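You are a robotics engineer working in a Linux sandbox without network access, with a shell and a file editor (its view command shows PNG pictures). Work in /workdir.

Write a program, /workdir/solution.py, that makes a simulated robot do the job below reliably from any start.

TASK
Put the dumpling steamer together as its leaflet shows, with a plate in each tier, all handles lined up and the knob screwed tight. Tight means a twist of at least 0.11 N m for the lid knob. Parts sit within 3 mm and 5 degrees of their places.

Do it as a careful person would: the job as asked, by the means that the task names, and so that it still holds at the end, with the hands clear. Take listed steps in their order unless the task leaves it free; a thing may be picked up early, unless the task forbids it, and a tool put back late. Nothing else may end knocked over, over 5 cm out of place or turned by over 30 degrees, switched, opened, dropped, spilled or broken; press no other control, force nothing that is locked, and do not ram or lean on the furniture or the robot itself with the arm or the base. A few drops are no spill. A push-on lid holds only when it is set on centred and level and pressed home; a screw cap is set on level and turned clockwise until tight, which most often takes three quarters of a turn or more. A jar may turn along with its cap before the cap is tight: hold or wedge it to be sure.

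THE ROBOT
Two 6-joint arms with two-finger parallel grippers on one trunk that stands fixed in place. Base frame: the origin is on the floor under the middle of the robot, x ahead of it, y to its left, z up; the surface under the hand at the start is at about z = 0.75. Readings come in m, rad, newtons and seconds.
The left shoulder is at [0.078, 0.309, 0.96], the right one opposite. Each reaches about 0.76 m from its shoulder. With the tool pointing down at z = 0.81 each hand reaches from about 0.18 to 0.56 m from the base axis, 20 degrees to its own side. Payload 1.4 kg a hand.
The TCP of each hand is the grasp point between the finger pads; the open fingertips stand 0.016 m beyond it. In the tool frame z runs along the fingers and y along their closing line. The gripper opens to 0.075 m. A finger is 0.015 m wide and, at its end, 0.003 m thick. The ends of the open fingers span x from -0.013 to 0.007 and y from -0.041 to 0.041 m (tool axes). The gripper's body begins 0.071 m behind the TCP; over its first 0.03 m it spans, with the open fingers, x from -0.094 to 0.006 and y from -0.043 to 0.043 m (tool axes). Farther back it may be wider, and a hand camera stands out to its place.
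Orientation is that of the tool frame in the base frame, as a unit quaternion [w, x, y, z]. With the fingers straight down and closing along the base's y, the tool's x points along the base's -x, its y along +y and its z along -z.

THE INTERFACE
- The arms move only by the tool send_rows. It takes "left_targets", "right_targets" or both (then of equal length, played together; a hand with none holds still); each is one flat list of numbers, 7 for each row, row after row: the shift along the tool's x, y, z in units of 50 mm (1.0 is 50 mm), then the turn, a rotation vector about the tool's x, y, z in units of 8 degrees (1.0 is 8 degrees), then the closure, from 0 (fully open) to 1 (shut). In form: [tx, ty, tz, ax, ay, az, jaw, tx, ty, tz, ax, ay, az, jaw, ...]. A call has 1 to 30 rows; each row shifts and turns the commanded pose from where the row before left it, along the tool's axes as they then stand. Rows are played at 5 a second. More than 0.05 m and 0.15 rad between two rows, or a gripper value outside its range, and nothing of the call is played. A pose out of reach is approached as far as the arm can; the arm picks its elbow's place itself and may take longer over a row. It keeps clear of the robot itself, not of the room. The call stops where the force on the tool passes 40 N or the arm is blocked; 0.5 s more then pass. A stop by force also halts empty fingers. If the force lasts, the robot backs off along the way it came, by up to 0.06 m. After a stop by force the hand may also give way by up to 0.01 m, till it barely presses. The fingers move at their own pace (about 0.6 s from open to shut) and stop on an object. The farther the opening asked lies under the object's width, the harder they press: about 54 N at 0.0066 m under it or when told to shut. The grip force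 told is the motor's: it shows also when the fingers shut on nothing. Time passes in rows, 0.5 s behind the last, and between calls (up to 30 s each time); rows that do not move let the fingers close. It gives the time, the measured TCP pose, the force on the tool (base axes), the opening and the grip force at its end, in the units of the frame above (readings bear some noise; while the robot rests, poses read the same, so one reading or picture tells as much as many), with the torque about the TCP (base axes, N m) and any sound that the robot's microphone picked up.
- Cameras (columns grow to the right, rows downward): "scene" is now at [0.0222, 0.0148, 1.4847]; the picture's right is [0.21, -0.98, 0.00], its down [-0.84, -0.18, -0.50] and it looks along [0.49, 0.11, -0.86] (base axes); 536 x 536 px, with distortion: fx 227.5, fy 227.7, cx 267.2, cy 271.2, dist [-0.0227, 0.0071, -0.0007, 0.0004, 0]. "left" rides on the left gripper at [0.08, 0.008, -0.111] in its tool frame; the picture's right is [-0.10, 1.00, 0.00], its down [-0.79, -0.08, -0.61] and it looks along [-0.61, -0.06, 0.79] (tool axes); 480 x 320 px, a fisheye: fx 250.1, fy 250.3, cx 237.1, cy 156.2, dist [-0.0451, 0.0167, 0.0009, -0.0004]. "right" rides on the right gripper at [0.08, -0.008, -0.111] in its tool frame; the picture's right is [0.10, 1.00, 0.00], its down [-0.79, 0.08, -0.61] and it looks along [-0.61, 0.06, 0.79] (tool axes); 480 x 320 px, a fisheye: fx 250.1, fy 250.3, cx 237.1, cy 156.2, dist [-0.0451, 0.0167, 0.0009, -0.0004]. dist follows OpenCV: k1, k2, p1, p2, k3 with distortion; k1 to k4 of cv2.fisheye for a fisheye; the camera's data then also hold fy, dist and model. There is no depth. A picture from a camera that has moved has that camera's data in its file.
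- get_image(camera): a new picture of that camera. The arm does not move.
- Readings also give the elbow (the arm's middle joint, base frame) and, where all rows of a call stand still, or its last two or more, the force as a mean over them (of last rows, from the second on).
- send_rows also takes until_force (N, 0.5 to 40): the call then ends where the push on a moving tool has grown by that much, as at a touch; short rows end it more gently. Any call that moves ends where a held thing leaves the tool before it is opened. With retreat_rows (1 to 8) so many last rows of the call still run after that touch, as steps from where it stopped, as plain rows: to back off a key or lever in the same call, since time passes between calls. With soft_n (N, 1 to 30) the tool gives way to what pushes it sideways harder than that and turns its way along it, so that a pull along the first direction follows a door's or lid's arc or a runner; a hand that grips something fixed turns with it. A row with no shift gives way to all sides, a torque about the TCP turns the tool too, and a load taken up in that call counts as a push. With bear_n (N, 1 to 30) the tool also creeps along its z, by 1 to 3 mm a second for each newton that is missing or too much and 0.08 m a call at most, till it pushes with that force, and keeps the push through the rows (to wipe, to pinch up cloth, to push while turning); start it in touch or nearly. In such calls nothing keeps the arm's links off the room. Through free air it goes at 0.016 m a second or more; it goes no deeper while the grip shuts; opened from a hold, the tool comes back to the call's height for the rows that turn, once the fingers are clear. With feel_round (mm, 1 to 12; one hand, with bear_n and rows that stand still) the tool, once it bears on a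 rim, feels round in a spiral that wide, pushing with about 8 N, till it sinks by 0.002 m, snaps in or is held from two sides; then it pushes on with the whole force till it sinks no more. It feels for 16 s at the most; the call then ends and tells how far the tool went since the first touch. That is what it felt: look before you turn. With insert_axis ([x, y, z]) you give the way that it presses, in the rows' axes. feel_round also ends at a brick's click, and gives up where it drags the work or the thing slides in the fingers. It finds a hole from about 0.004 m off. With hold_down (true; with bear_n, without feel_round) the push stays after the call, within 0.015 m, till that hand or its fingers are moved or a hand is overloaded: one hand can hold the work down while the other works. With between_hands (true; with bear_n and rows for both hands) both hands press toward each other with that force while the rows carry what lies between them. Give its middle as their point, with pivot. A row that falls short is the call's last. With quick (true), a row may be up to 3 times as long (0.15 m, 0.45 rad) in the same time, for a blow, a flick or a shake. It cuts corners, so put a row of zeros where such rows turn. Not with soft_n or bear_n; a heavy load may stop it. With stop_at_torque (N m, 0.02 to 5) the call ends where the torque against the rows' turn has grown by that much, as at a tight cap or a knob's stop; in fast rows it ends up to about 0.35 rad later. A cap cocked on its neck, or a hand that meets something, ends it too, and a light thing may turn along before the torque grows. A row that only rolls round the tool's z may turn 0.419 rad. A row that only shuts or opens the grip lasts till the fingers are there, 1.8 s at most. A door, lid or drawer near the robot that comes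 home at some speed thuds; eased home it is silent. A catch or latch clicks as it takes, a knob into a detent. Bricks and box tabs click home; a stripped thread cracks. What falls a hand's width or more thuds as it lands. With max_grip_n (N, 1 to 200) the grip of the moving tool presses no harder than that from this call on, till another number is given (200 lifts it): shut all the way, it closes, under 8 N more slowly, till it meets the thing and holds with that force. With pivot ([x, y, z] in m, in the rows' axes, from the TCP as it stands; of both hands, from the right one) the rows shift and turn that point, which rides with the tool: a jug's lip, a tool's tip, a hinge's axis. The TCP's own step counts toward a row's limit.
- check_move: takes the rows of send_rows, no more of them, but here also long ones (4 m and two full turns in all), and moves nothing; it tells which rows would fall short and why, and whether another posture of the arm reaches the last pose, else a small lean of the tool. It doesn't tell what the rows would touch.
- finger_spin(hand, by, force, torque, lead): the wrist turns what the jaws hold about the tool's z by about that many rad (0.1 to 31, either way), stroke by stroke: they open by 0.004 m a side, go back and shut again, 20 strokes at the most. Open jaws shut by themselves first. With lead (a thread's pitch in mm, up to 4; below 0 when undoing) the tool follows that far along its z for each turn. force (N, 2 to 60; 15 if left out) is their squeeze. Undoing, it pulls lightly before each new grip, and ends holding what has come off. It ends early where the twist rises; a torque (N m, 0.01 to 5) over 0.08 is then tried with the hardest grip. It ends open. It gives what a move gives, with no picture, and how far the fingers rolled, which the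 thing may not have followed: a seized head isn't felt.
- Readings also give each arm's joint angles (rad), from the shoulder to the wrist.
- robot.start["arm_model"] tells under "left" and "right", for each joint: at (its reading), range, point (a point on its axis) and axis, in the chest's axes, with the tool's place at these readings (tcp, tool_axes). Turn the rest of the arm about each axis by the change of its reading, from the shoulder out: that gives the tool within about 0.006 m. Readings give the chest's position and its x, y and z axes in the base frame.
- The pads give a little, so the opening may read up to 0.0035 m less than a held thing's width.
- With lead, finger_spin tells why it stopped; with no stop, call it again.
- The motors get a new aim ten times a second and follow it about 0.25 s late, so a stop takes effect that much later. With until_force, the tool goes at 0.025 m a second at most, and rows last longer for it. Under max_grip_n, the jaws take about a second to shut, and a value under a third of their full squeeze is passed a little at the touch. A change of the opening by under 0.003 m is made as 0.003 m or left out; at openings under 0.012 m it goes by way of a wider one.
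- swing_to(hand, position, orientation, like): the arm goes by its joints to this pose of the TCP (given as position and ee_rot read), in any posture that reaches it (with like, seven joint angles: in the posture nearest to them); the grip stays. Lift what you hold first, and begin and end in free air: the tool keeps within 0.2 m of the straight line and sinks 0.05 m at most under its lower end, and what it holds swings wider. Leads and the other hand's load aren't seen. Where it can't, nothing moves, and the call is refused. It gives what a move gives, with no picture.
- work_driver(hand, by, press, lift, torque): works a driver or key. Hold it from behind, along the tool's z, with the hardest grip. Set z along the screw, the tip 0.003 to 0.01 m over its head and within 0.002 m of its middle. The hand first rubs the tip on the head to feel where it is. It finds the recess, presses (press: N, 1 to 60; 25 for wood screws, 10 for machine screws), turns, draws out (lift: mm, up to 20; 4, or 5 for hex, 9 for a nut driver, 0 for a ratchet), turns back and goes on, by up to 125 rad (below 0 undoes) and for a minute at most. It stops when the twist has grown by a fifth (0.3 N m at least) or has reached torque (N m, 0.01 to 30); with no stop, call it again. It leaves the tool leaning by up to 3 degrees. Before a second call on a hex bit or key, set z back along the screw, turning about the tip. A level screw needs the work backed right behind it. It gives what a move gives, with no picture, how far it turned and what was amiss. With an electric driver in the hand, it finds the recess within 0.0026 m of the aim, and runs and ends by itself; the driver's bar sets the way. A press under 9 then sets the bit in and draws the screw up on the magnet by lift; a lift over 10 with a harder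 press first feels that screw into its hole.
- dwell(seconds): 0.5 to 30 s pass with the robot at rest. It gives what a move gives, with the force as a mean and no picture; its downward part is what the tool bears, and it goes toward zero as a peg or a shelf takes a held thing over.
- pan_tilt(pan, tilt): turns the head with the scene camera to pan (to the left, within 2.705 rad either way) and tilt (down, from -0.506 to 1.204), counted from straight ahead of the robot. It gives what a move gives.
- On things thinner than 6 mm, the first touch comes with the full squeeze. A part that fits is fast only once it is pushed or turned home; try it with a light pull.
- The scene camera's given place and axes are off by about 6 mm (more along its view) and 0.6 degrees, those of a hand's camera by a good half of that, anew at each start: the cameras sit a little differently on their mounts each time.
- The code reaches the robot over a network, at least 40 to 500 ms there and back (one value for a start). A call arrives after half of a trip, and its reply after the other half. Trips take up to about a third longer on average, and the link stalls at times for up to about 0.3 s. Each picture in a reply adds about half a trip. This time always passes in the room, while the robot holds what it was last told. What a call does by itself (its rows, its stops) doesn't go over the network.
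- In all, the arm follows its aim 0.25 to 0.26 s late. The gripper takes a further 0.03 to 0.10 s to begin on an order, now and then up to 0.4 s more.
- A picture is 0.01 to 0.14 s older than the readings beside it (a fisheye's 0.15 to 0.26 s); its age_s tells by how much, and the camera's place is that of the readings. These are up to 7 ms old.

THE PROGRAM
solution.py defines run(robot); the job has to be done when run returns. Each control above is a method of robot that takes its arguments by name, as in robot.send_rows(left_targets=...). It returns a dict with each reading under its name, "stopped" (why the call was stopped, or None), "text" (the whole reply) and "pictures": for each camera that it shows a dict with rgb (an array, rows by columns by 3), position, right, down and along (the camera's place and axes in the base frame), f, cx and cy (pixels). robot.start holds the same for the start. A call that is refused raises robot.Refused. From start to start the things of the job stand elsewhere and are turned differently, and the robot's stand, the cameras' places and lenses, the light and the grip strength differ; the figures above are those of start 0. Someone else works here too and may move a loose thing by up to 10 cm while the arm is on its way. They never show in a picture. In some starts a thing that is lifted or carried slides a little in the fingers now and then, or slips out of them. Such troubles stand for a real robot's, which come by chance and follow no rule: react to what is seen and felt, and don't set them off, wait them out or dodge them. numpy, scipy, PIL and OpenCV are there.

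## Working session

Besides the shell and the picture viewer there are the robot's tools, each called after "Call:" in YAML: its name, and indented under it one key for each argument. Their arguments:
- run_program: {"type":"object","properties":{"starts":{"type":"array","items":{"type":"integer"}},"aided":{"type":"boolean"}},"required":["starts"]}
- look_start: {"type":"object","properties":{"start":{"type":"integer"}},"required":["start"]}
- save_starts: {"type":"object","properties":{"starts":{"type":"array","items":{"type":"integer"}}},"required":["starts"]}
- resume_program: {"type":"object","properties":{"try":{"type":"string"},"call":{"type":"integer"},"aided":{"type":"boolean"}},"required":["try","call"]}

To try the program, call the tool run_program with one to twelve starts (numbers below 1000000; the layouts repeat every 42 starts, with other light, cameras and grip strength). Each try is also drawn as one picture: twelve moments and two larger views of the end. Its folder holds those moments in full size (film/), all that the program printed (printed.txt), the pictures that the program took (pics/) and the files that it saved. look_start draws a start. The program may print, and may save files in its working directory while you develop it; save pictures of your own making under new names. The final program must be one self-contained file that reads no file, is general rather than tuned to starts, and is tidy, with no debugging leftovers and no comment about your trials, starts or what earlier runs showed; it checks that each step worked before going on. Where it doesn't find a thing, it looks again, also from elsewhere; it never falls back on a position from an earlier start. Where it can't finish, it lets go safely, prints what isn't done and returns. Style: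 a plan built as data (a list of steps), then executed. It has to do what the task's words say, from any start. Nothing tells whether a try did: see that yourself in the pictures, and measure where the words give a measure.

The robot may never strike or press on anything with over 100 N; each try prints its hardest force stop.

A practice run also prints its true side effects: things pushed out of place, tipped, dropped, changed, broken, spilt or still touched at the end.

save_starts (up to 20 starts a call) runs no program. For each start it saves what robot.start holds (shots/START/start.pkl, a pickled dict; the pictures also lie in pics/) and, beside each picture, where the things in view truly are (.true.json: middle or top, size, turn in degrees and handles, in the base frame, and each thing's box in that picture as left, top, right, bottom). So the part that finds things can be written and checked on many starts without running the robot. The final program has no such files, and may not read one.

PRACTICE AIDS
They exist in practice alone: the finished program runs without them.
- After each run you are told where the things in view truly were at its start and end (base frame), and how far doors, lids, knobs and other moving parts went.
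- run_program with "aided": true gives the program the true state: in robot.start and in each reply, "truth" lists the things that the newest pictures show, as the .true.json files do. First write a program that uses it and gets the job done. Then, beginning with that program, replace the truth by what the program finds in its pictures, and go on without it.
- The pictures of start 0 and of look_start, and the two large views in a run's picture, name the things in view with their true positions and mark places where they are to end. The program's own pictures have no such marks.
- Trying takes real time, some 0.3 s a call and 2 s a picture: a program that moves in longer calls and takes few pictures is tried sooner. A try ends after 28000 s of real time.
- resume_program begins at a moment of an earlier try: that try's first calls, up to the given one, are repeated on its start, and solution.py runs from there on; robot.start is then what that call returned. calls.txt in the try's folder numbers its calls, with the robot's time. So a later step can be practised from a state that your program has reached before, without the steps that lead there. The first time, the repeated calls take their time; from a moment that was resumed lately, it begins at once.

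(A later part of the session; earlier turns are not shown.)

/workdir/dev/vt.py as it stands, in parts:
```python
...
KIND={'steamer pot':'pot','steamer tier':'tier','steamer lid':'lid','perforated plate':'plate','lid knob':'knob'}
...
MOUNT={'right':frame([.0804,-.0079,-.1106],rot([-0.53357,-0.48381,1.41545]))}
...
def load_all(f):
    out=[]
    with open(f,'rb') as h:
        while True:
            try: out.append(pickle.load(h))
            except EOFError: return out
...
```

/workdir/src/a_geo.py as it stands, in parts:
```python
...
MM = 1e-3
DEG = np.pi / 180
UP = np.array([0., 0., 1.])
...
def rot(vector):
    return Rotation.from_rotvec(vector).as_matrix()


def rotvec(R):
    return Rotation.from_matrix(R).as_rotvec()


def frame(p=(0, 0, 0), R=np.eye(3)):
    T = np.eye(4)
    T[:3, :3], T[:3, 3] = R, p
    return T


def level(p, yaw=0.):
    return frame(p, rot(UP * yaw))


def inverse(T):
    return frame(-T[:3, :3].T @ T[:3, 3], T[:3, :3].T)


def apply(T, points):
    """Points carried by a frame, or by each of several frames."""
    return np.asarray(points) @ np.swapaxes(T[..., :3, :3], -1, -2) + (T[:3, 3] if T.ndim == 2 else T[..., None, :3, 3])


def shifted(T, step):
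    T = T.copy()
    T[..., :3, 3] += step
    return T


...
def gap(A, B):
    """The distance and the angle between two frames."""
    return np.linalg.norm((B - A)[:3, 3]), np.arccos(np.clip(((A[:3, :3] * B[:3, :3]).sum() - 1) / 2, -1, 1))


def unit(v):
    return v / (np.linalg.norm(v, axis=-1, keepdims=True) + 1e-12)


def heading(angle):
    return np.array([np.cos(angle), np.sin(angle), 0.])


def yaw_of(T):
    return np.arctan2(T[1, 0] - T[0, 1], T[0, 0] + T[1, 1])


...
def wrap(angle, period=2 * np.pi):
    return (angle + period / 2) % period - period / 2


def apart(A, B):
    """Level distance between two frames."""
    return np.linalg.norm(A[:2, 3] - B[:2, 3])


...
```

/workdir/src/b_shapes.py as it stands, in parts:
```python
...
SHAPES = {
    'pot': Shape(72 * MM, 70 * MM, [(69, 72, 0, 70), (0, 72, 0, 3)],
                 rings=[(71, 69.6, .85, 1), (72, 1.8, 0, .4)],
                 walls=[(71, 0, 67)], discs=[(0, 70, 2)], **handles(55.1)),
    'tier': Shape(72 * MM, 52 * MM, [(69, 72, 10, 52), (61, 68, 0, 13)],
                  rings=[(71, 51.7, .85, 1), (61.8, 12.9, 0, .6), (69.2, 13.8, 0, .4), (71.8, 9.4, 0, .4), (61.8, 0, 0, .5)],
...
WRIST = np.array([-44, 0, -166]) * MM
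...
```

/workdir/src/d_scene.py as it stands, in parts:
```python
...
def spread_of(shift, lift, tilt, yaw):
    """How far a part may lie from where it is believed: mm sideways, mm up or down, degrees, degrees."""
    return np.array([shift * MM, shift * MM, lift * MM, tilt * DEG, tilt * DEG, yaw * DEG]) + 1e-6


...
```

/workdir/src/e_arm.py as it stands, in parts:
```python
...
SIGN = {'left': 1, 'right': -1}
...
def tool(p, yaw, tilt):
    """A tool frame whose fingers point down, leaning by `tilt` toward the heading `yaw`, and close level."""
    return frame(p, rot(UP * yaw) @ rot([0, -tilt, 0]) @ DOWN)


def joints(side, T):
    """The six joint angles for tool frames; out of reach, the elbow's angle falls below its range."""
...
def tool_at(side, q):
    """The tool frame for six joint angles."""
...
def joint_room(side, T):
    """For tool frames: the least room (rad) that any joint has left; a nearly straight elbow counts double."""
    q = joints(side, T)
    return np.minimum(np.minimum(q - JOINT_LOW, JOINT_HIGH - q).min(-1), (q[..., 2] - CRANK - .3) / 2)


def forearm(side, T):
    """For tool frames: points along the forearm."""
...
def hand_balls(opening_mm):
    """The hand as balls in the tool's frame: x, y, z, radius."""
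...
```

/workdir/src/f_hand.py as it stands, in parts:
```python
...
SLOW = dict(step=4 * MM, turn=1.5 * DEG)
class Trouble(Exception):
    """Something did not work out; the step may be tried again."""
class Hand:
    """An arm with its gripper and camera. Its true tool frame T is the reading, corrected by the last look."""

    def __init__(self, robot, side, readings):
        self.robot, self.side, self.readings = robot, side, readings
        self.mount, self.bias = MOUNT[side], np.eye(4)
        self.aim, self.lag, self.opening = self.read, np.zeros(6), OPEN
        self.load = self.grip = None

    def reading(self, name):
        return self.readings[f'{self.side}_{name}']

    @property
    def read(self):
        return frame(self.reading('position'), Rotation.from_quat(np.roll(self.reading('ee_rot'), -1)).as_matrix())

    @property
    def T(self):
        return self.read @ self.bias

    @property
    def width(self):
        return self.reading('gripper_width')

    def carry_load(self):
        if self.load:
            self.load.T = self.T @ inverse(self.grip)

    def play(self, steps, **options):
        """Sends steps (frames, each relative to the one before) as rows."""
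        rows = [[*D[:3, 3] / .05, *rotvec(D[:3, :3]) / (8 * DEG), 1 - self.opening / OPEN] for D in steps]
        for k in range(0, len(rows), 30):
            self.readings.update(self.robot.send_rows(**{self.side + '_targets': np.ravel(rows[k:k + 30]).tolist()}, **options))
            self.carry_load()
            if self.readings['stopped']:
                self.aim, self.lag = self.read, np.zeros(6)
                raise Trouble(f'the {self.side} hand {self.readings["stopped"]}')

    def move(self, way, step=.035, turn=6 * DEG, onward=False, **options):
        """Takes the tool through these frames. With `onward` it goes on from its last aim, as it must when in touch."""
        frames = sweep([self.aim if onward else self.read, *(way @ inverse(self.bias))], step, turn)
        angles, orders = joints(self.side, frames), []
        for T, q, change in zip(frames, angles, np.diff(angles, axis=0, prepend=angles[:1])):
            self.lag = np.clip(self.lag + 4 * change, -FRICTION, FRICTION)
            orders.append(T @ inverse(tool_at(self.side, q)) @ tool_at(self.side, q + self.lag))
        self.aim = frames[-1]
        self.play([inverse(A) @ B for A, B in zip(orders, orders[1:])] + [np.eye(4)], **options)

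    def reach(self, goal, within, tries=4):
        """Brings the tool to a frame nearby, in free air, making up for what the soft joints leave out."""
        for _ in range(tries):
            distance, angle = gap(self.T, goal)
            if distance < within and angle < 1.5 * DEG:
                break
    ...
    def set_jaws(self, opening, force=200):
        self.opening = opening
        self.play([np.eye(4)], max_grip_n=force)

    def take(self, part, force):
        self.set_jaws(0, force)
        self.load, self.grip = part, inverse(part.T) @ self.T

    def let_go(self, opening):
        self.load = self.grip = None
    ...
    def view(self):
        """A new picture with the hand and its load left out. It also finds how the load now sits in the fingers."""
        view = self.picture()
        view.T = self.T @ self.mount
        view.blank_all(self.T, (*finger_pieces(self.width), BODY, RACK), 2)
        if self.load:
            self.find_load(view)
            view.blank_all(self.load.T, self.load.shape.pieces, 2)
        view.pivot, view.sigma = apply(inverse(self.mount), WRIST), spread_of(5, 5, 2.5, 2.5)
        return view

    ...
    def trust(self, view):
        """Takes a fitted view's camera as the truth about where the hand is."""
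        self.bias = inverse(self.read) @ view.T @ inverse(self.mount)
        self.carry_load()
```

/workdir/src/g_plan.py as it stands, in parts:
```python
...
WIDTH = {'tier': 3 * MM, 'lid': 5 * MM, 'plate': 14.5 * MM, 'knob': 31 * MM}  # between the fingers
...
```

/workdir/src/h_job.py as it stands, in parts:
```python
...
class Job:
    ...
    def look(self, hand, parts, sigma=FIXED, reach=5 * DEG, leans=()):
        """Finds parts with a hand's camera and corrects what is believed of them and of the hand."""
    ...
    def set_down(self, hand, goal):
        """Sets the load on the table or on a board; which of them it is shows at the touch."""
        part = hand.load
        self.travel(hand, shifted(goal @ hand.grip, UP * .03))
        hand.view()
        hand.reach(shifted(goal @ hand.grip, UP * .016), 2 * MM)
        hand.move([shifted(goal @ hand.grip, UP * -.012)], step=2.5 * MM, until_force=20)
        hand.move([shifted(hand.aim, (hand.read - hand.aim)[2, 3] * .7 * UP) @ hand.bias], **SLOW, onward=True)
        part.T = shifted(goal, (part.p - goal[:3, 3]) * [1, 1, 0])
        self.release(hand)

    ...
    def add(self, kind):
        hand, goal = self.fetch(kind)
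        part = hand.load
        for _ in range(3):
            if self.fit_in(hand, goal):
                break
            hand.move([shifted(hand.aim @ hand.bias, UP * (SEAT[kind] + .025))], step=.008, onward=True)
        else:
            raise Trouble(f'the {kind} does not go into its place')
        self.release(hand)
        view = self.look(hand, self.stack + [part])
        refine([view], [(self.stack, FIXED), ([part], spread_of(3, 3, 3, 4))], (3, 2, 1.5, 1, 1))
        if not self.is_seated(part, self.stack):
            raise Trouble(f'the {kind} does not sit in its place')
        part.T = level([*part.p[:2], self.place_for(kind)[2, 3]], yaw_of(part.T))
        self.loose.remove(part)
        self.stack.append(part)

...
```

```bash
cd /workdir; for r in 0 1 6; do echo "== $r"; grep -n -m1 -B7 -A12 "left the tool" runs/016_start$r/trace.txt | cut -c1-230; done
```

```text
== 0
== 1
225- 278.9 c144 left reach<pick n1 to [478 242 826] off [-0.1 -0.5 -1.1] 0.3 F [1.9 1.0 1.0] 
226- 278.9 c145   pic45 look<pick<fetch q 0.67 (206+19) moved 0.6 0.1 tier err [-2.0 -1.5 -3.0] yaw -1.3 tilt 1.8/0 [0.4s]
227- 278.9 c145     bias [ 8.0 -3.7  3.9] [-0.2  1.9 -1.8]
228- 282.6 c146 left pick<fetch n2 to [482 239 802] off [ 0.8 -0.3  0.2] 0.2 F [-1.9  1.3  1.4] 
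229- 282.6 c147   pic46 look<pick<fetch q 0.64 (196+12) moved 0.4 0.3 tier err [-2.0 -1.5 -3.0] yaw -1.1 tilt 1.9/0 [0.4s]
230- 282.6 c147     bias [ 8.1 -3.4  3.9] [-0.2  1.9 -1.8]
231- 285.0 c148 left jaws 0 -> 2.4 57.7
232: 287.0 c149   TEXT ['stopped in row 5 (left hand): the held thing left the tool; the commanded pose is now the measured one']
233- 287.0 c149 TROUBLE the left hand stopped in row 5 (left hand): the held thing left the tool; the commanded pose is now the measured one play<move<pick
234- 289.0 c150 left recover<run n1 to [478 240 863] off [-0.6  0.4 -0.2] 0.3 F [ 0.6  0.1 -1.2] 
235- 293.0 c151 left travel<set_down n3 to [334 401 833] off [ 0.7 -1.1 -0.2] 0.3 F [-2.7 -3.8  0.7] 
236- 293.0 c152   pic47 find_load<view<set_down q 0.06 (188+17) moved 2.9 0.6 tier [0.1s]
237- 293.0 c152   pic47 find_load<view<set_down q 0.06 (188+15) moved 2.3 5.2 tier [0.6s]
238- 293.0 c152 TROUBLE the tier is not in the left hand find_load<view<set_down
239- 293.0 c152 Traceback (most recent call last):
240-  File "solution.py", line 1342, in run
241-    step(job, *arguments)
242-    ~~~~^^^^^^^^^^^^^^^^^
243-  File "solution.py", line 1249, in add
244-    hand, goal = self.fetch(kind)
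== 6
45-  43.9 c23 left pick<fetch n2 to [379 392 803] off [-0.8  0.2 -0.1] 0.3 F [-0.4 -0.2  0.0] 
46-  43.9 c24   pic10 look<pick<fetch q 0.71 (192+53) moved 1.4 0.2 tier err [ 7.4  1.5 -3.8] yaw 0.6 tilt 1.7/0 [0.3s]
47-  43.9 c24     bias [-0.1 -6.5  1.8] [ 1.8 -0.0 -0.1]
48-  45.8 c25 left jaws 0 -> 2.8 53.8
49-  47.5 c26 left pick<fetch n1 to [375 391 835] off [-3.1 -0.6 -1.8] 0.9 F [ 0.7 -0.1 -2.3] 
50-  47.5 c27   pic11 find_load<view<pick q 0.67 (177+29) moved 1.1 1.0 tier [0.1s]
51-  47.5 c27     in hand [  6.6 -71.1  45.8] z [-14.8   1.2 -55.3] w 2.8
52:  51.0 c28   TEXT ['stopped in row 10 (left hand): the held thing left the tool; the commanded pose is now the measured one']
53-  51.0 c28 TROUBLE the left hand stopped in row 10 (left hand): the held thing left the tool; the commanded pose is now the measured one play<move<travel
54-  52.8 c29 left recover<run n1 to [456 235 928] off [-0.3 -0.2 -0.3] 0.3 F [ 6.7 -0.1  1.0] 
55-  58.5 c30 left travel<set_down n3 to [471 319 832] off [ 0.1 -0.1  0.5] 0.2 F [-3.7 -1.8  0.2] 
56-  58.5 c31   pic12 find_load<view<set_down q 0.05 (177+34) moved 3.2 2.1 tier [0.1s]
57-  58.5 c31   pic12 find_load<view<set_down q 0.07 (174+25) moved 5.9 6.9 tier [0.7s]
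58-  58.5 c31 TROUBLE the tier is not in the left hand find_load<view<set_down
59-  58.5 c31 Traceback (most recent call last):
60-  File "solution.py", line 1342, in run
61-    step(job, *arguments)
62-    ~~~~^^^^^^^^^^^^^^^^^
63-  File "solution.py", line 1252, in add
64-    if self.fit_in(hand, goal):
```

```bash
cd /workdir; grep -n -A4 -B6 "TROUBLE" runs/016_start0/trace.txt | cut -c1-230 | head -50; cat > /tmp/q.py <<'EOF'
exec(open('/workdir/dev/vt.py').read())
for r,cs in (('016_start1',range(147,152)),('016_start6',range(25,32))):
    C=load_all(f'/workdir/runs/{r}/calls.pkl')
    for c in cs:
        n,k,rep,who=C[c-1]; print(r,c,n,who,rep.get('left_gripper_width'),rep.get('left_grip_force'),rep.get('left_position'),rep.get('stopped'),[x for x in rep if not x.startswith(('left','right'))], [(t['name'],t['centre'],t['yaw'],t['tilt']) for t in rep.get('truth',[]) if n=='get_image' and t['name'] in('steamer tier','steamer pot')])
EOF
python /tmp/q.py | cut -c1-520
```

```text
016_start1 147 get_image picture<view<look<pick None None None None ['stopped', 'taken', 'truth'] [('steamer pot', [0.475, 0.068, 0.785], -90.0, 0), ('steamer tier', [0.477, 0.07, 0.878], -89.0, 0), ('steamer tier', [0.535, 0.29, 0.784], -62.0, 0), ('steamer tier', [0.476, 0.069, 0.836], -89.0, 0)]
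016_start1 148 send_rows play<set_jaws<take<pick 0.0024 57.7 [0.4885, 0.2377, 0.8084] None ['stopped', 'time_s', 'chest position', 'chest axes', 'head pan, tilt', 'truth'] []
016_start1 149 send_rows play<move<pick<fetch 0.0 44.6 [0.485, 0.2375, 0.8395] stopped in row 5 (left hand): the held thing left the tool; the commanded pose is now the measured one ['stopped', 'time_s', 'chest position', 'chest axes', 'head pan, tilt', 'stopped in row 5 (left hand)', 'truth'] []
016_start1 150 send_rows play<move<recover<run 0.0 44.5 [0.4844, 0.2379, 0.8693] None ['stopped', 'time_s', 'chest position', 'chest axes', 'head pan, tilt', 'truth'] []
016_start1 151 send_rows play<move<travel<set_down 0.0 44.5 [0.341, 0.403, 0.8393] None ['stopped', 'time_s', 'chest position', 'chest axes', 'head pan, tilt', 'truth'] []
016_start6 25 send_rows play<set_jaws<take<pick 0.0028 53.8 [0.3723, 0.3937, 0.8035] None ['stopped', 'time_s', 'chest position', 'chest axes', 'head pan, tilt', 'truth'] []
016_start6 26 send_rows play<move<pick<fetch 0.0028 53.8 [0.3692, 0.3931, 0.8367] None ['stopped', 'time_s', 'chest position', 'chest axes', 'head pan, tilt', 'truth'] []
016_start6 27 get_image picture<view<pick<fetch None None None None ['stopped', 'taken', 'truth'] [('steamer pot', [0.519, 0.098, 0.785], -90.0, 0), ('steamer tier', [0.434, 0.366, 0.817], -64.0, 1), ('steamer tier', [0.608, 0.361, 0.784], -64.0, 0), ('steamer tier', [0.445, 0.557, 0.784], -64.0, 0)]
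016_start6 28 send_rows play<move<travel<fit_in 0.0 41.8 [0.4507, 0.2396, 0.9001] stopped in row 10 (left hand): the held thing left the tool; the commanded pose is now the measured one ['stopped', 'time_s', 'chest position', 'chest axes', 'head pan, tilt', 'stopped in row 10 (left hand)', 'truth'] []
016_start6 29 send_rows play<move<recover<run 0.0 41.5 [0.4504, 0.2394, 0.9298] None ['stopped', 'time_s', 'chest position', 'chest axes', 'head pan, tilt', 'truth'] []
016_start6 30 send_rows play<move<travel<set_down 0.0 41.3 [0.4755, 0.3232, 0.834] None ['stopped', 'time_s', 'chest position', 'chest axes', 'head pan, tilt', 'truth'] []
016_start6 31 get_image picture<view<set_down<recover None None None None ['stopped', 'taken', 'truth'] [('steamer pot', [0.523, 0.092, 0.785], -93.0, 0), ('steamer tier', [0.486, 0.27, 0.784], -98.0, 7), ('steamer tier', [0.608, 0.361, 0.784], -64.0, 0), ('steamer tier', [0.445, 0.557, 0.784], -64.0, 0)]
```

View /workdir/runs/016_start6/film.png

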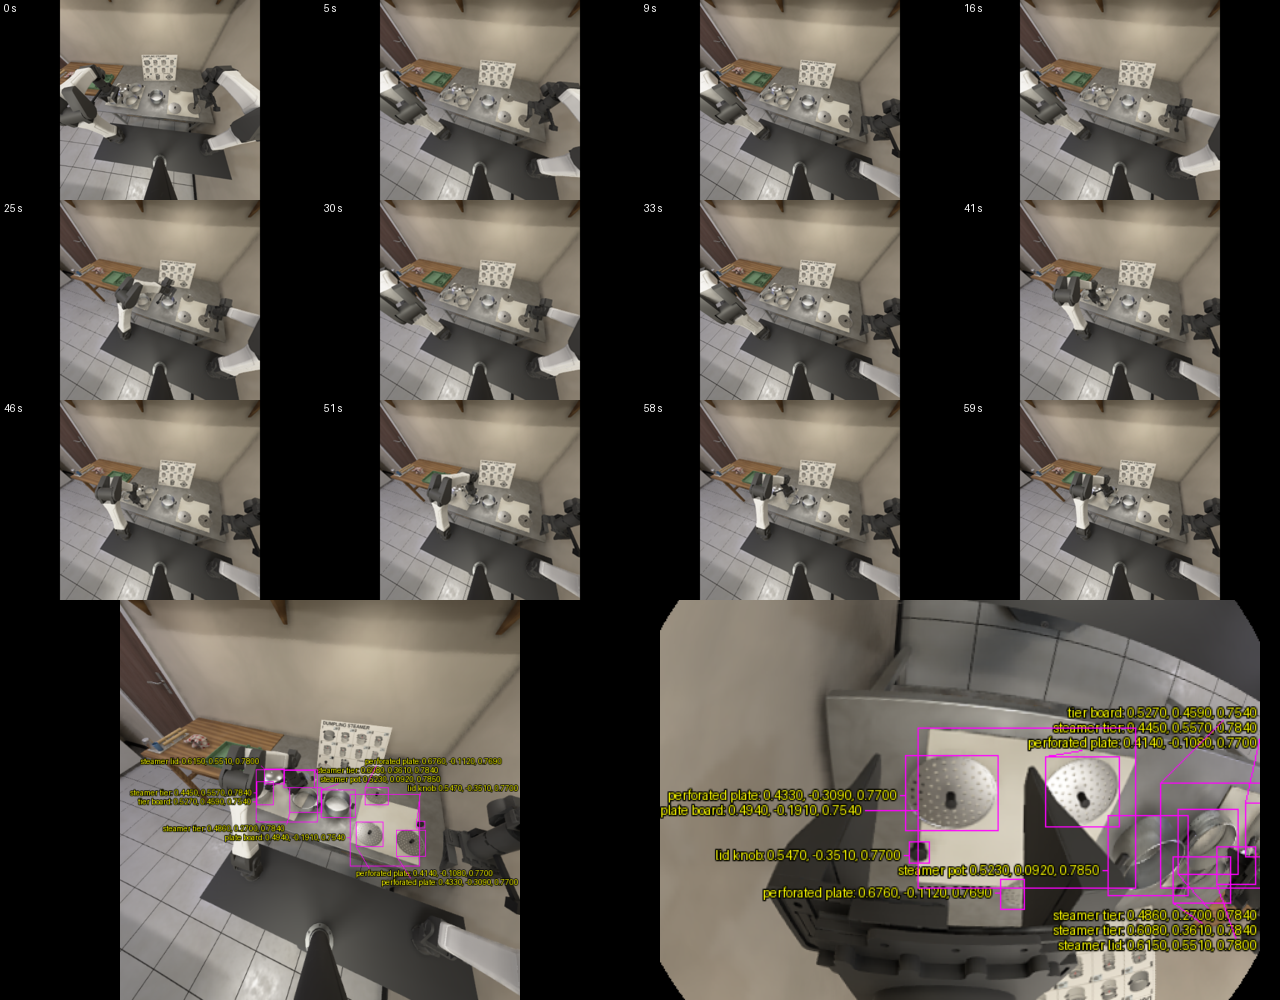

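```bash
cd /workdir; cat > dev/bias.py <<'EOF'
exec(open('/workdir/dev/vt.py').read())
from scipy.optimize import least_squares
def data(run,side):
    out=[]
    for c in load_all(f'/workdir/runs/{run}/cases.pkl'):
        if c['side']!=side or 'find_load' in c['who'] or c['q']<.45: continue
        kind=c['parts'][0][0]; T=c['parts2'][0]
        ts=[t for t in c['truth'] if KIND.get(t['name'])==kind]
        if not ts or kind=='knob': continue
        mid=apply(T,UP*SHAPES[kind].height/2); t=min(ts,key=lambda t:np.linalg.norm(t['centre']-mid))
        if t['tilt']>0 or np.linalg.norm(t['centre']-mid)>.03: continue
        if kind=='plate' or len(c['parts'])>3: continue
        yaw=yaw_of(T)+wrap(t['yaw']*DEG-yaw_of(T),np.pi)
        Tt=level(np.array(t['centre'])-UP*SHAPES[kind].height/2,yaw)
        true=Tt@inverse(T)@c['T2']@inverse(c['mount'])
        out.append((c['read'],true,c['who'],c['pic']))
    return out
for run in sys.argv[1:]:
    D=data(run,'left'); print(run,len(D))
    for read,true,who,pic in D[::2]:
        b=inverse(read)@true
        print(f'  {pic:3d} {who[:18]:18s} q',(joints('left',read)/DEG).round().astype(int),'base',((true-read)[:3,3]/MM).round(1),(rotvec(true[:3,:3]@read[:3,:3].T)/DEG).round(1),'dq',((joints('left',true)-joints('left',read))/DEG).round(1))
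EOF
python dev/bias.py 016_start20 016_start15 016_start13 | cut -c1-200
```

```text
016_start20 29
    5 prepare<run<run    q [-59   6 125  19  91   1] base [  6.3 -16.9  -9.1] [-3.8  1.5  2.3] dq [ 2.5  1.6 -0.8  3.4  1.6  4.7]
    8 look<pick<fetch    q [-69  11 120  30  94  15] base [ 10.5 -19.8  -6.1] [-4.   1.2  2. ] dq [ 2.9  1.1 -0.5  3.9  1.1  4.9]
   10 look<pick<fetch    q [-71  19 123  19  94  12] base [ 11.3 -20.   -5.8] [-4.1  1.1  2.2] dq [ 2.9  1.1 -0.6  4.   1.1  5. ]
   13 look<fit_in<add    q [ 33   0 128  42 104  83] base [ 3.7 11.1 -3.8] [3.1 2.9 2. ] dq [-1.6  3.3 -3.   3.9  1.1  0.3]
   21 look<fit_in<add    q [ 31   6 108  44  76 -23] base [ 0.8 10.1 -8.2] [2.8 3.2 1.1] dq [-1.1  2.9 -2.2  3.6  0.7 -0.3]
   23 look<add<run       q [ 33  14 108  39  83 -23] base [ 0.4  9.8 -5.2] [2.3 2.4 1.2] dq [-1.1  2.1 -1.9  3.1  0.6 -0.1]
   26 look<pick<fetch    q [-25   2 137  30  77 -58] base [-1.  -8.1 -3.4] [-1.7  3.7  1.9] dq [ 1.6  2.9 -2.5  2.9  0.6  3.5]
   29 look<fit_in<add    q [ 22  26  79  65  76 -45] base [-0.3  8.  -2.6] [2.3 3.4 1.7] dq [-0.7  3.3 -4.4  5.   1.   0.9]
   62 look<pick<fetch    q [-32  44  70  44  79 -30] base [-0.7 -8.3 -7.2] [-2.7  3.8  2.4] dq [ 0.8  3.7 -5.7  6.1  0.7  3.1]
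   64 look<pick<fetch    q [-31  48  75  35  79 -31] base [-0.6 -8.8 -6.9] [-2.7  4.3  2.2] dq [ 0.9  4.1 -6.7  7.3  0.9  3. ]
   71 look<pick<fetch    q [33  6 90 60 89 -3] base [ 2.  11.4 -7.6] [2.2 3.1 2.5] dq [-1.6  2.3 -1.6  3.   0.5  0.7]
   79 look<pick<fetch    q [33  7 82 68 90  0] base [ 2.6 12.  -7.3] [1.9 3.2 1.3] dq [-2.   2.3 -1.7  3.1 -0.4 -0.6]
   81 look<pick<fetch    q [32  7 95 55 89 -3] base [ 1.8 10.3 -6.9] [2.5 3.5 1.6] dq [-1.4  3.1 -2.7  4.   0.4  0.1]
   89 look<pick<fetch    q [33  6 89 61 89 -1] base [ 1.3  9.9 -7.2] [2.3 2.9 2.4] dq [-1.2  2.4 -1.7  3.1  0.8  1. ]
   91 look<pick<fetch    q [32  6 96 54 89 -2] base [ 1.6  9.3 -7.3] [2.5 3.6 2.3] dq [-1.2  3.2 -2.9  4.1  0.6  0.9]
016_start15 25
    5 prepare<run<run    q [-38  22 109   9  91   2] base [  0.1 -10.3 -11.9] [-2.6  3.4 -1.3] dq [ 1.   2.3 -2.4  4.4 -0.2 -0.2]
    8 look<pick<fetch    q [-17   9 121  43 107  71] base [-2.7 -7.7 -2.1] [-1.7  3.9 -1.2] dq [ 0.9  2.8 -3.   4.4 -0.6 -0.3]
   10 look<pick<fetch    q [-18  14 130  27 105  70] base [-1.6 -8.9 -2.6] [-1.7  3.9 -1.5] dq [ 1.3  2.7 -3.3  4.8 -0.5 -0.2]
   13 look<fit_in<add    q [ 15  26  95  46 104  77] base [-1.8  5.6 -4.2] [ 1.7  4.4 -1.2] dq [-0.6  3.5 -5.   5.6  0.2 -1.9]
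   15 look<add<run       q [ 16  30  83  59 104  79] base [-2.6  5.  -2. ] [ 1.5  3.6 -1.2] dq [-0.4  2.9 -4.3  4.8  0.3 -1.8]
   22 look<fit_in<add    q [15 25 95 23 82 -8] base [ -0.2   4.9 -10. ] [ 2.2  3.2 -1.8] dq [-0.4  3.  -3.8  4.8 -0.2 -2.5]
   25 look<pick<fetch    q [-39  25 100  50  72 -78] base [  2.  -10.5  -4.2] [-3.   1.9 -1.2] dq [ 0.9  2.3 -2.4  3.5 -1.1 -0.3]
   27 look<pick<fetch    q [-38  30 105  38  76 -79] base [  2.2 -11.8  -3.4] [-3.   2.3 -1.4] dq [ 1.2  2.2 -2.9  4.5 -1.  -0.2]
   30 look<fit_in<add    q [ 23  25  88  47  81 -41] base [ 1.5  5.7 -7.2] [ 2.5  2.9 -1.3] dq [-0.4  3.5 -4.2  4.6  0.6 -2. ]
   53 look<pick<fetch    q [ -6  40  77  44  76 -35] base [-1.3  0.4 -5.1] [-0.2  3.3 -1.3] dq [-0.   3.4 -5.3  5.5 -0.2 -1.4]
   55 look<pick<fetch    q [ -5  45  82  34  78 -34] base [-1.9  1.  -4.2] [-0.2  3.4 -1.5] dq [-0.2  3.1 -5.1  5.8 -0.4 -1.6]
   79 look<pick<fetch    q [-29  46  80   9  90   1] base [  1.8  -8.3 -13.4] [-2.3  4.9 -1.4] dq [ 0.8  4.1 -7.2  8.6 -0.2 -0.7]
   81 look<pick<fetch    q [-29  49  81   4  90   1] base [  1.3  -6.8 -15. ] [-2.8  6.1 -1.2] dq [ 0.7  4.9 -9.3 11.1  0.  -0.7]
016_start13 21
    5 prepare<run<run    q [-50   5 124  26  90   1] base [  2.5 -10.4  -4.9] [-2.1  1.1 -1.3] dq [ 1.2  1.  -0.4  1.7 -0.6  0.2]
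    8 look<pick<fetch    q [-13  39  78  57  75 -63] base [-0.  -1.8 -0.3] [-0.7  1.3 -1. ] dq [ 0.1  1.4 -2.4  2.6 -0.5 -1. ]
   10 look<pick<fetch    q [-12  41  88  42  77 -62] base [-0.1 -2.6 -0.6] [-0.7  1.3 -1.4] dq [ 0.1  1.2 -2.1  2.6 -0.6 -1.2]
   13 look<fit_in<add    q [ 25  36  81  58  73 -55] base [1.  4.4 0.4] [ 1.6  0.5 -1.7] dq [-0.   1.1 -2.   2.6  1.1 -1.9]
   28 look<pick<fetch    q [-24   0 132  38  78 -53] base [ 0.3 -4.4 -1.2] [-1.   1.  -1.3] dq [ 0.6  1.  -0.8  1.2 -0.6 -0.6]
   30 look<pick<fetch    q [-24   9 138  24  78 -54] base [ 0.4 -4.9 -0.7] [-1.   1.1 -1.4] dq [ 0.7  0.9 -1.1  1.7 -0.6 -0.6]
   33 look<fit_in<add    q [ 22  29  82  60  76 -38] base [-0.9  5.   0.3] [ 1.9  0.7 -1. ] dq [ 0.   0.9 -1.5  2.3  1.4 -1.2]
   50 look<pick<fetch    q [-51   2 137  40  77 -92] base [ 4.4 -9.9 -3.2] [-2.3 -0.2 -1.6] dq [ 1.2  0.9 -0.1  0.9 -1.6 -0.4]
   52 look<pick<fetch    q [-51   6 140  33  77 -92] base [  6.3 -11.6  -0.8] [-2.4  1.  -0.1] dq [ 2.4  1.1 -1.1  1.9 -0.8  2.3]
   68 look<pick<fetch    q [-34  33  88  41  78 -32] base [ 0.4 -5.8 -3.6] [-1.7  1.  -1.4] dq [ 0.3  1.3 -1.5  2.1 -1.1 -0.9]
   70 look<pick<fetch    q [-33  36  95  30  79 -33] base [ 1.1 -7.4 -3.5] [-1.4  1.3 -1.3] dq [ 0.7  1.2 -1.5  2.3 -0.6 -0.5]
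```

```bash
cd /workdir; cat > dev/bias2.py <<'EOF'
import sys; A=sys.argv[1:]; sys.argv=sys.argv[:1]
exec(open('/workdir/dev/bias.py').read())
runs=[r.split('/')[-1] for r in sorted(glob.glob('/workdir/runs/01[3-9]_*')) if glob.glob(r+'/cases.pkl')]
D={}
for r in runs:
    for side in SIGN:
        try: d=data(r,side)
        except KeyError: continue
        if d: D[r,side]=d
print({k:len(v) for k,v in D.items()})
def swing(side,T): return -SIGN[side]*joints(side,T)[0]
def corr(T,p,w): return frame(T[:3,3]+p,rot(w)@T[:3,:3])
def diff(a,b): return (a-b)[:3,3],rotvec(a[:3,:3]@b[:3,:3].T)
def sag(side,T,P):
    a=swing(side,T); out=heading(a); z=T[:3,2]
    return corr(T,P[0]*MM*np.array([1,0,0])+P[1]*MM*out+P[2]*MM*UP+P[4]*MM*np.cross(np.cross(UP,out),z)+P[5]*MM*np.cross(np.cross(UP,out),T[:3,0]),P[3]*DEG*np.cross(UP,out))
def res(P):
    o=[]
    for (r,s),d in D.items():
        for read,true,*_ in d:
            p,w=diff(true,sag(s,read,P)); o+=[*p/MM,*w/DEG]
    return np.array(o)
P=least_squares(res,np.zeros(6)).x; print(P, res(P).reshape(-1,6).std(0), res(P*0).reshape(-1,6).std(0))
P4=np.r_[least_squares(lambda p:res(np.r_[p,0,0]),np.zeros(4)).x,0,0]; print(P4,res(P4).reshape(-1,6).std(0))
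for name in 'tool base swing joint sagbase sag4base sagswing sagjoint'.split():
    E=[]
    for (r,s),d in D.items():
        for (r0,t0,*_),(r1,t1,*_) in zip(d,d[1:]):
            if gap(r0,r1)[0]<.08: continue
            if name.startswith('sag'): r0,r1=sag(s,r0,P4 if '4' in name else P),sag(s,r1,P4 if '4' in name else P)
            p,w=diff(t0,r0); R=rot(UP*(swing(s,r1)-swing(s,r0)))
            pred=r1@inverse(r0)@t0 if name=='tool' else corr(r1,p,w) if name.endswith('base') else corr(r1,R@p,R@w) if name.endswith('swing') else tool_at(s,joints(s,r1)+joints(s,t0)-joints(s,r0))
            e=gap(pred,t1); E.append((e[0]/MM,e[1]/DEG))
    print(name,len(E),np.mean(E,0),np.max(E,0))
for k,d in D.items():
    e=np.array([np.r_[diff(t,sag(k[1],r,P4))] for r,t,*_ in d])/([MM]*3+[DEG]*3); print(k,e.mean(0).round(1),e.std(0).round(1))
EOF
python dev/bias2.py
```

```text
{('016_start0', 'left'): 26, ('016_start1', 'left'): 22, ('016_start13', 'left'): 21, ('016_start13', 'right'): 4, ('016_start15', 'left'): 25, ('016_start20', 'left'): 29, ('016_start6', 'left'): 5}
[ 7.75  7.75 -2.04  1.64 16.33  6.57] [3.02 5.76 3.82 1.59 2.39 1.72] [3.19 7.71 4.47 1.93 2.39 1.72]
[ 7.75 -9.64 -2.62  1.64  0.    0.  ] [3.   5.77 4.47 1.59 2.39 1.72]
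tool 36 [12.39  2.26] [33.05  5.72]
base 36 [13.25  3.26] [33.09  6.95]
swing 36 [12.25  1.52] [29.72  3.2 ]
joint 36 [12.66  1.41] [28.71  3.04]
sagbase 36 [9.03 2.5 ] [28.08  5.21]
sag4base 36 [9.33 2.5 ] [26.09  5.21]
sagswing 36 [9.15 1.52] [28.5  3.2]
sagjoint 36 [9.61 1.44] [30.87  3.1 ]
('016_start0', 'left') [-1.6  4.7  5.8  1.1 -4.1  0.1] [2.9 8.9 2.1 1.5 0.8 0.5]
('016_start1', 'left') [-1.7  2.2 -0.2 -0.5  0.6  2.9] [1.2 1.  1.6 0.6 0.5 0.3]
('016_start13', 'left') [ 1.8 -1.   1.1 -0.2 -0.6 -1.3] [1.3 1.8 1.8 0.8 0.4 0.4]
('016_start13', 'right') [-9.8 11.5  4.4  3.9 -1.1 -1.5] [0.8 0.7 0.3 0.2 0.1 0.1]
('016_start15', 'left') [ 0.9 -0.6 -4.3 -0.1  2.1 -1.4] [1.2 3.4 4.1 1.5 1.  0.3]
('016_start20', 'left') [ 2.2  1.4 -3.5  0.4  1.7  2. ] [1.9 5.8 1.9 1.7 0.7 0.4]
('016_start6', 'left') [-0.9  2.1  4.4 -1.3 -2.7 -1.1] [1.3 2.7 0.7 0.7 0.2 0.4]
```

```bash
cd /workdir; python - <<'EOF'
import re
s=open('src/f_hand.py').read()
s=s.replace('''    """An arm with its gripper and camera. Its true tool frame T is the reading, corrected by the last look."""

    def __init__(self, robot, side, readings):
        self.robot, self.side, self.readings = robot, side, readings
        self.mount, self.bias = MOUNT[side], np.eye(4)
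''','''    """An arm with its gripper and camera. Its true tool frame T is the reading, corrected by the nearest looks."""

    def __init__(self, robot, side, readings):
        self.robot, self.side, self.readings = robot, side, readings
        self.mount, self.errors = MOUNT[side], []
''')
s=s.replace('''    @property
    def T(self):
        return self.read @ self.bias

    @property
    def width(self):
        return self.reading('gripper_width')
''','''    @property
    def T(self):
        return self.true(self.read)

    @property
    def width(self):
        return self.reading('gripper_width')

    @property
    def balls(self):
        own = hand_balls(round(self.width / MM))
        return np.vstack([np.c_[apply(self.T, own[:, :3]), own[:, 3]], np.c_[forearm(self.side, self.T), [.045] * 5]])

    def swing(self, read):
        return rot(UP * -SIGN[self.side] * joints(self.side, read)[0])

    def error_at(self, read):
        """The shift and the turn from a reading to the true tool frame."""
        if not self.errors:
            return np.zeros((2, 3))
        weights = [(span(read, T) + 1e-4) ** -4 for T, _ in self.errors]
        return np.average([error for _, error in self.errors], 0, weights) @ self.swing(read).T

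    def true(self, read):
        shift, turn = self.error_at(read)
        return frame(read[:3, 3] + shift, rot(turn) @ read[:3, :3])

    def as_read(self, T):
        read = T
        for _ in range(3):
            shift, turn = self.error_at(read)
            read = frame(T[:3, 3] - shift, rot(-turn) @ T[:3, :3])
        return read
''')
s=s.replace('''            self.carry_load()
            if self.readings['stopped']:
''','''            if self.load and self.width < WIDTH[self.load.kind] / 3:
                self.load = None
            self.carry_load()
            if self.readings['stopped']:
''')
s=s.replace("*(way @ inverse(self.bias))]","*map(self.as_read, way)]")
s=s.replace('''        self.set_jaws(0, force)
        self.load, self.grip''','''        self.set_jaws(0, force)
        if self.width < WIDTH[part.kind] / 3:
            raise Trouble(f'the {self.side} hand has missed the {part.kind}')
        self.load, self.grip''')
s=s.replace('''        view.pivot, view.sigma = apply(inverse(self.mount), WRIST), spread_of(5, 5, 2.5, 2.5)''','''        view.pivot, view.sigma = inverse(self.mount)[:3, 3], spread_of(7, 5, 2, 2)''')
s=s.replace('''        self.bias = inverse(self.read) @ view.T @ inverse(self.mount)
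''','''        read, true = self.read, view.T @ inverse(self.mount)
        error = np.array([(true - read)[:3, 3], rotvec(true[:3, :3] @ read[:3, :3].T)]) @ self.swing(read)
        self.errors = [known for known in self.errors if span(known[0], read) > .08] + [(read, error)]
''')
open('src/f_hand.py','w').write(s)
s=open('src/a_geo.py').read()
s=s.replace('''def unit(v):''','''def span(A, B):
    """One measure of how far two frames lie apart."""
    return np.dot(gap(A, B), (1, .1))


def unit(v):''')
open('src/a_geo.py','w').write(s)
s=open('src/h_job.py').read()
s=s.replace("hand.move([shifted(hand.aim, (hand.read - hand.aim)[2, 3] * .7 * UP) @ hand.bias], **SLOW, onward=True)","hand.move([shifted(hand.true(hand.aim), (hand.read - hand.aim)[2, 3] * .7 * UP)], **SLOW, onward=True)")
s=s.replace("shifted(hand.aim @ hand.bias,","shifted(hand.true(hand.aim),")
open('src/h_job.py','w').write(s)
EOF
grep -n "bias" src/*.py dev/z_debug.py | cut -c1-150
cat > /tmp/q.py <<'EOF'
exec(open('/workdir/dev/vt.py').read())
# reach of handle grips and side views over the pots of all layouts
pots=[]
for s in range(40):
    t=[t for t in json.load(open(glob.glob(f'/workdir/shots/{s}/pics/*scene*.true.json')[0]))['things'] if t['name']=='steamer pot']
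    if t: pots.append((t[0]['centre'][:2],t[0]['yaw']))
print(np.min([p for p,_ in pots],0),np.max([p for p,_ in pots],0),min(y for _,y in pots),max(y for _,y in pots))
for side,sg in (('right',1),('left',-1)):
  for z in (.849,.891,.933):
    for tilt in (35,45,55,65,75,85):
        r=[]
        for p,y in pots:
            h=wrap(y*DEG-sg*np.pi/2,np.pi)+sg*np.pi/2
            T=tool(np.r_[p,z]-heading(h)*.092,h,tilt*DEG); r.append(joint_room(side,T))
        print(side,z,tilt,np.percentile(r,[0,20,50]).round(2),(joints(side,T)/DEG).round())
EOF
python /tmp/q.py
```

```text
src/h_job.py:27:        self.head_bias = np.eye(4)
src/h_job.py:103:        self.scene.T = self.scene.T @ self.head_bias
src/h_job.py:297:        given = self.scene.T @ inverse(self.head_bias)
src/h_job.py:302:        self.head_bias = inverse(given) @ self.scene.T
dev/z_debug.py:62:    b=h.bias; s=f'    bias {b[:3,3]/MM} {rotvec(b[:3,:3])/DEG}'
dev/z_debug.py:80:    pickle.dump(dict(calls=_D.calls,pic=_D.pic,T=j.scene.T,stack=[(p.kind,p.T) for p in j.stack],loose=[(p.kind,p.T) for p in j.loos
[0.35 0.06] [0.53 0.17] -96.0 -81.0
right 0.849 35 [-0.3   0.18  0.41] [ 44.  37.  89.  29.  65. -42.]
right 0.849 45 [-0.02  0.32  0.5 ] [ 41.  33.  99.  15.  57. -41.]
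right 0.849 55 [0.18 0.42 0.58] [ 39.  32. 108.  -0.  49. -37.]
right 0.849 65 [0.29 0.5  0.59] [ 36.  32. 116. -19.  42. -32.]
right 0.849 75 [0.3  0.44 0.48] [ 34.  36. 122. -42.  35. -22.]
right 0.849 85 [0.1  0.27 0.37] [ 33.  44. 125. -69.  31.  -8.]
right 0.891 35 [-0.39  0.1   0.36] [ 44.  34.  84.  37.  65. -42.]
right 0.891 45 [-0.19  0.27  0.45] [ 41.  29.  95.  23.  57. -41.]
right 0.891 55 [0.12 0.38 0.54] [ 39.  27. 105.   8.  49. -37.]
right 0.891 65 [0.26 0.48 0.59] [ 36.  26. 113. -10.  42. -32.]
right 0.891 75 [0.3  0.44 0.48] [ 34.  29. 121. -33.  35. -22.]
right 0.891 85 [0.17 0.35 0.4 ] [ 33.  36. 126. -62.  31.  -8.]
right 0.933 35 [-0.52 -0.07  0.29] [ 44.  32.  77.  46.  65. -42.]
right 0.933 45 [-0.3   0.19  0.4 ] [ 41.  27.  89.  32.  57. -41.]
right 0.933 55 [0.01 0.33 0.5 ] [ 39.  23. 100.  17.  49. -37.]
right 0.933 65 [0.21 0.44 0.58] [ 36.  22. 109.  -1.  42. -32.]
right 0.933 75 [0.3  0.43 0.48] [ 34.  23. 118. -24.  35. -22.]
right 0.933 85 [0.17 0.36 0.4 ] [ 33.  28. 125. -53.  31.  -8.]
left 0.849 35 [0.3  0.43 0.5 ] [ -2.  16. 119.  45.  55. -90.]
left 0.849 45 [0.29 0.33 0.45] [ -7.  19. 118.  48.  45. -97.]
left 0.849 55 [0.15 0.2  0.37] [ -12.   24.  116.   53.   36. -106.]
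left 0.849 65 [-0.07  0.01  0.22] [ -15.   31.  113.   63.   28. -119.]
left 0.849 75 [-0.38 -0.3  -0.09] [ -18.   41.  107.   79.   22. -139.]
left 0.849 85 [-1.22 -0.8  -0.68] [ -20.   53.  100.  102.   19. -165.]
left 0.891 35 [0.22 0.37 0.47] [ -2.  12. 114.  55.  55. -90.]
left 0.891 45 [0.17 0.32 0.43] [ -7.  14. 113.  57.  45. -97.]
left 0.891 55 [0.07 0.2  0.35] [ -12.   19.  112.   62.   36. -106.]
left 0.891 65 [-0.12  0.01  0.22] [ -15.   26.  110.   71.   28. -119.]
left 0.891 75 [-0.5  -0.3  -0.09] [ -18.   35.  105.   86.   22. -139.]
left 0.891 85 [-1.29 -0.8  -0.68] [ -20.   47.  100.  108.   19. -165.]
left 0.933 35 [0.04 0.22 0.4 ] [ -2.   9. 107.  64.  55. -90.]
left 0.933 45 [-0.    0.17  0.37] [ -7.  11. 107.  67.  45. -97.]
left 0.933 55 [-0.1   0.08  0.27] [ -12.   15.  107.   71.   36. -106.]
left 0.933 65 [-0.29 -0.08  0.2 ] [ -15.   21.  105.   80.   28. -119.]
left 0.933 75 [-0.76 -0.37 -0.09] [ -18.   30.  102.   94.   22. -139.]
left 0.933 85 [-1.41 -0.82 -0.68] [ -20.   41.   99.  115.   19. -165.]
```

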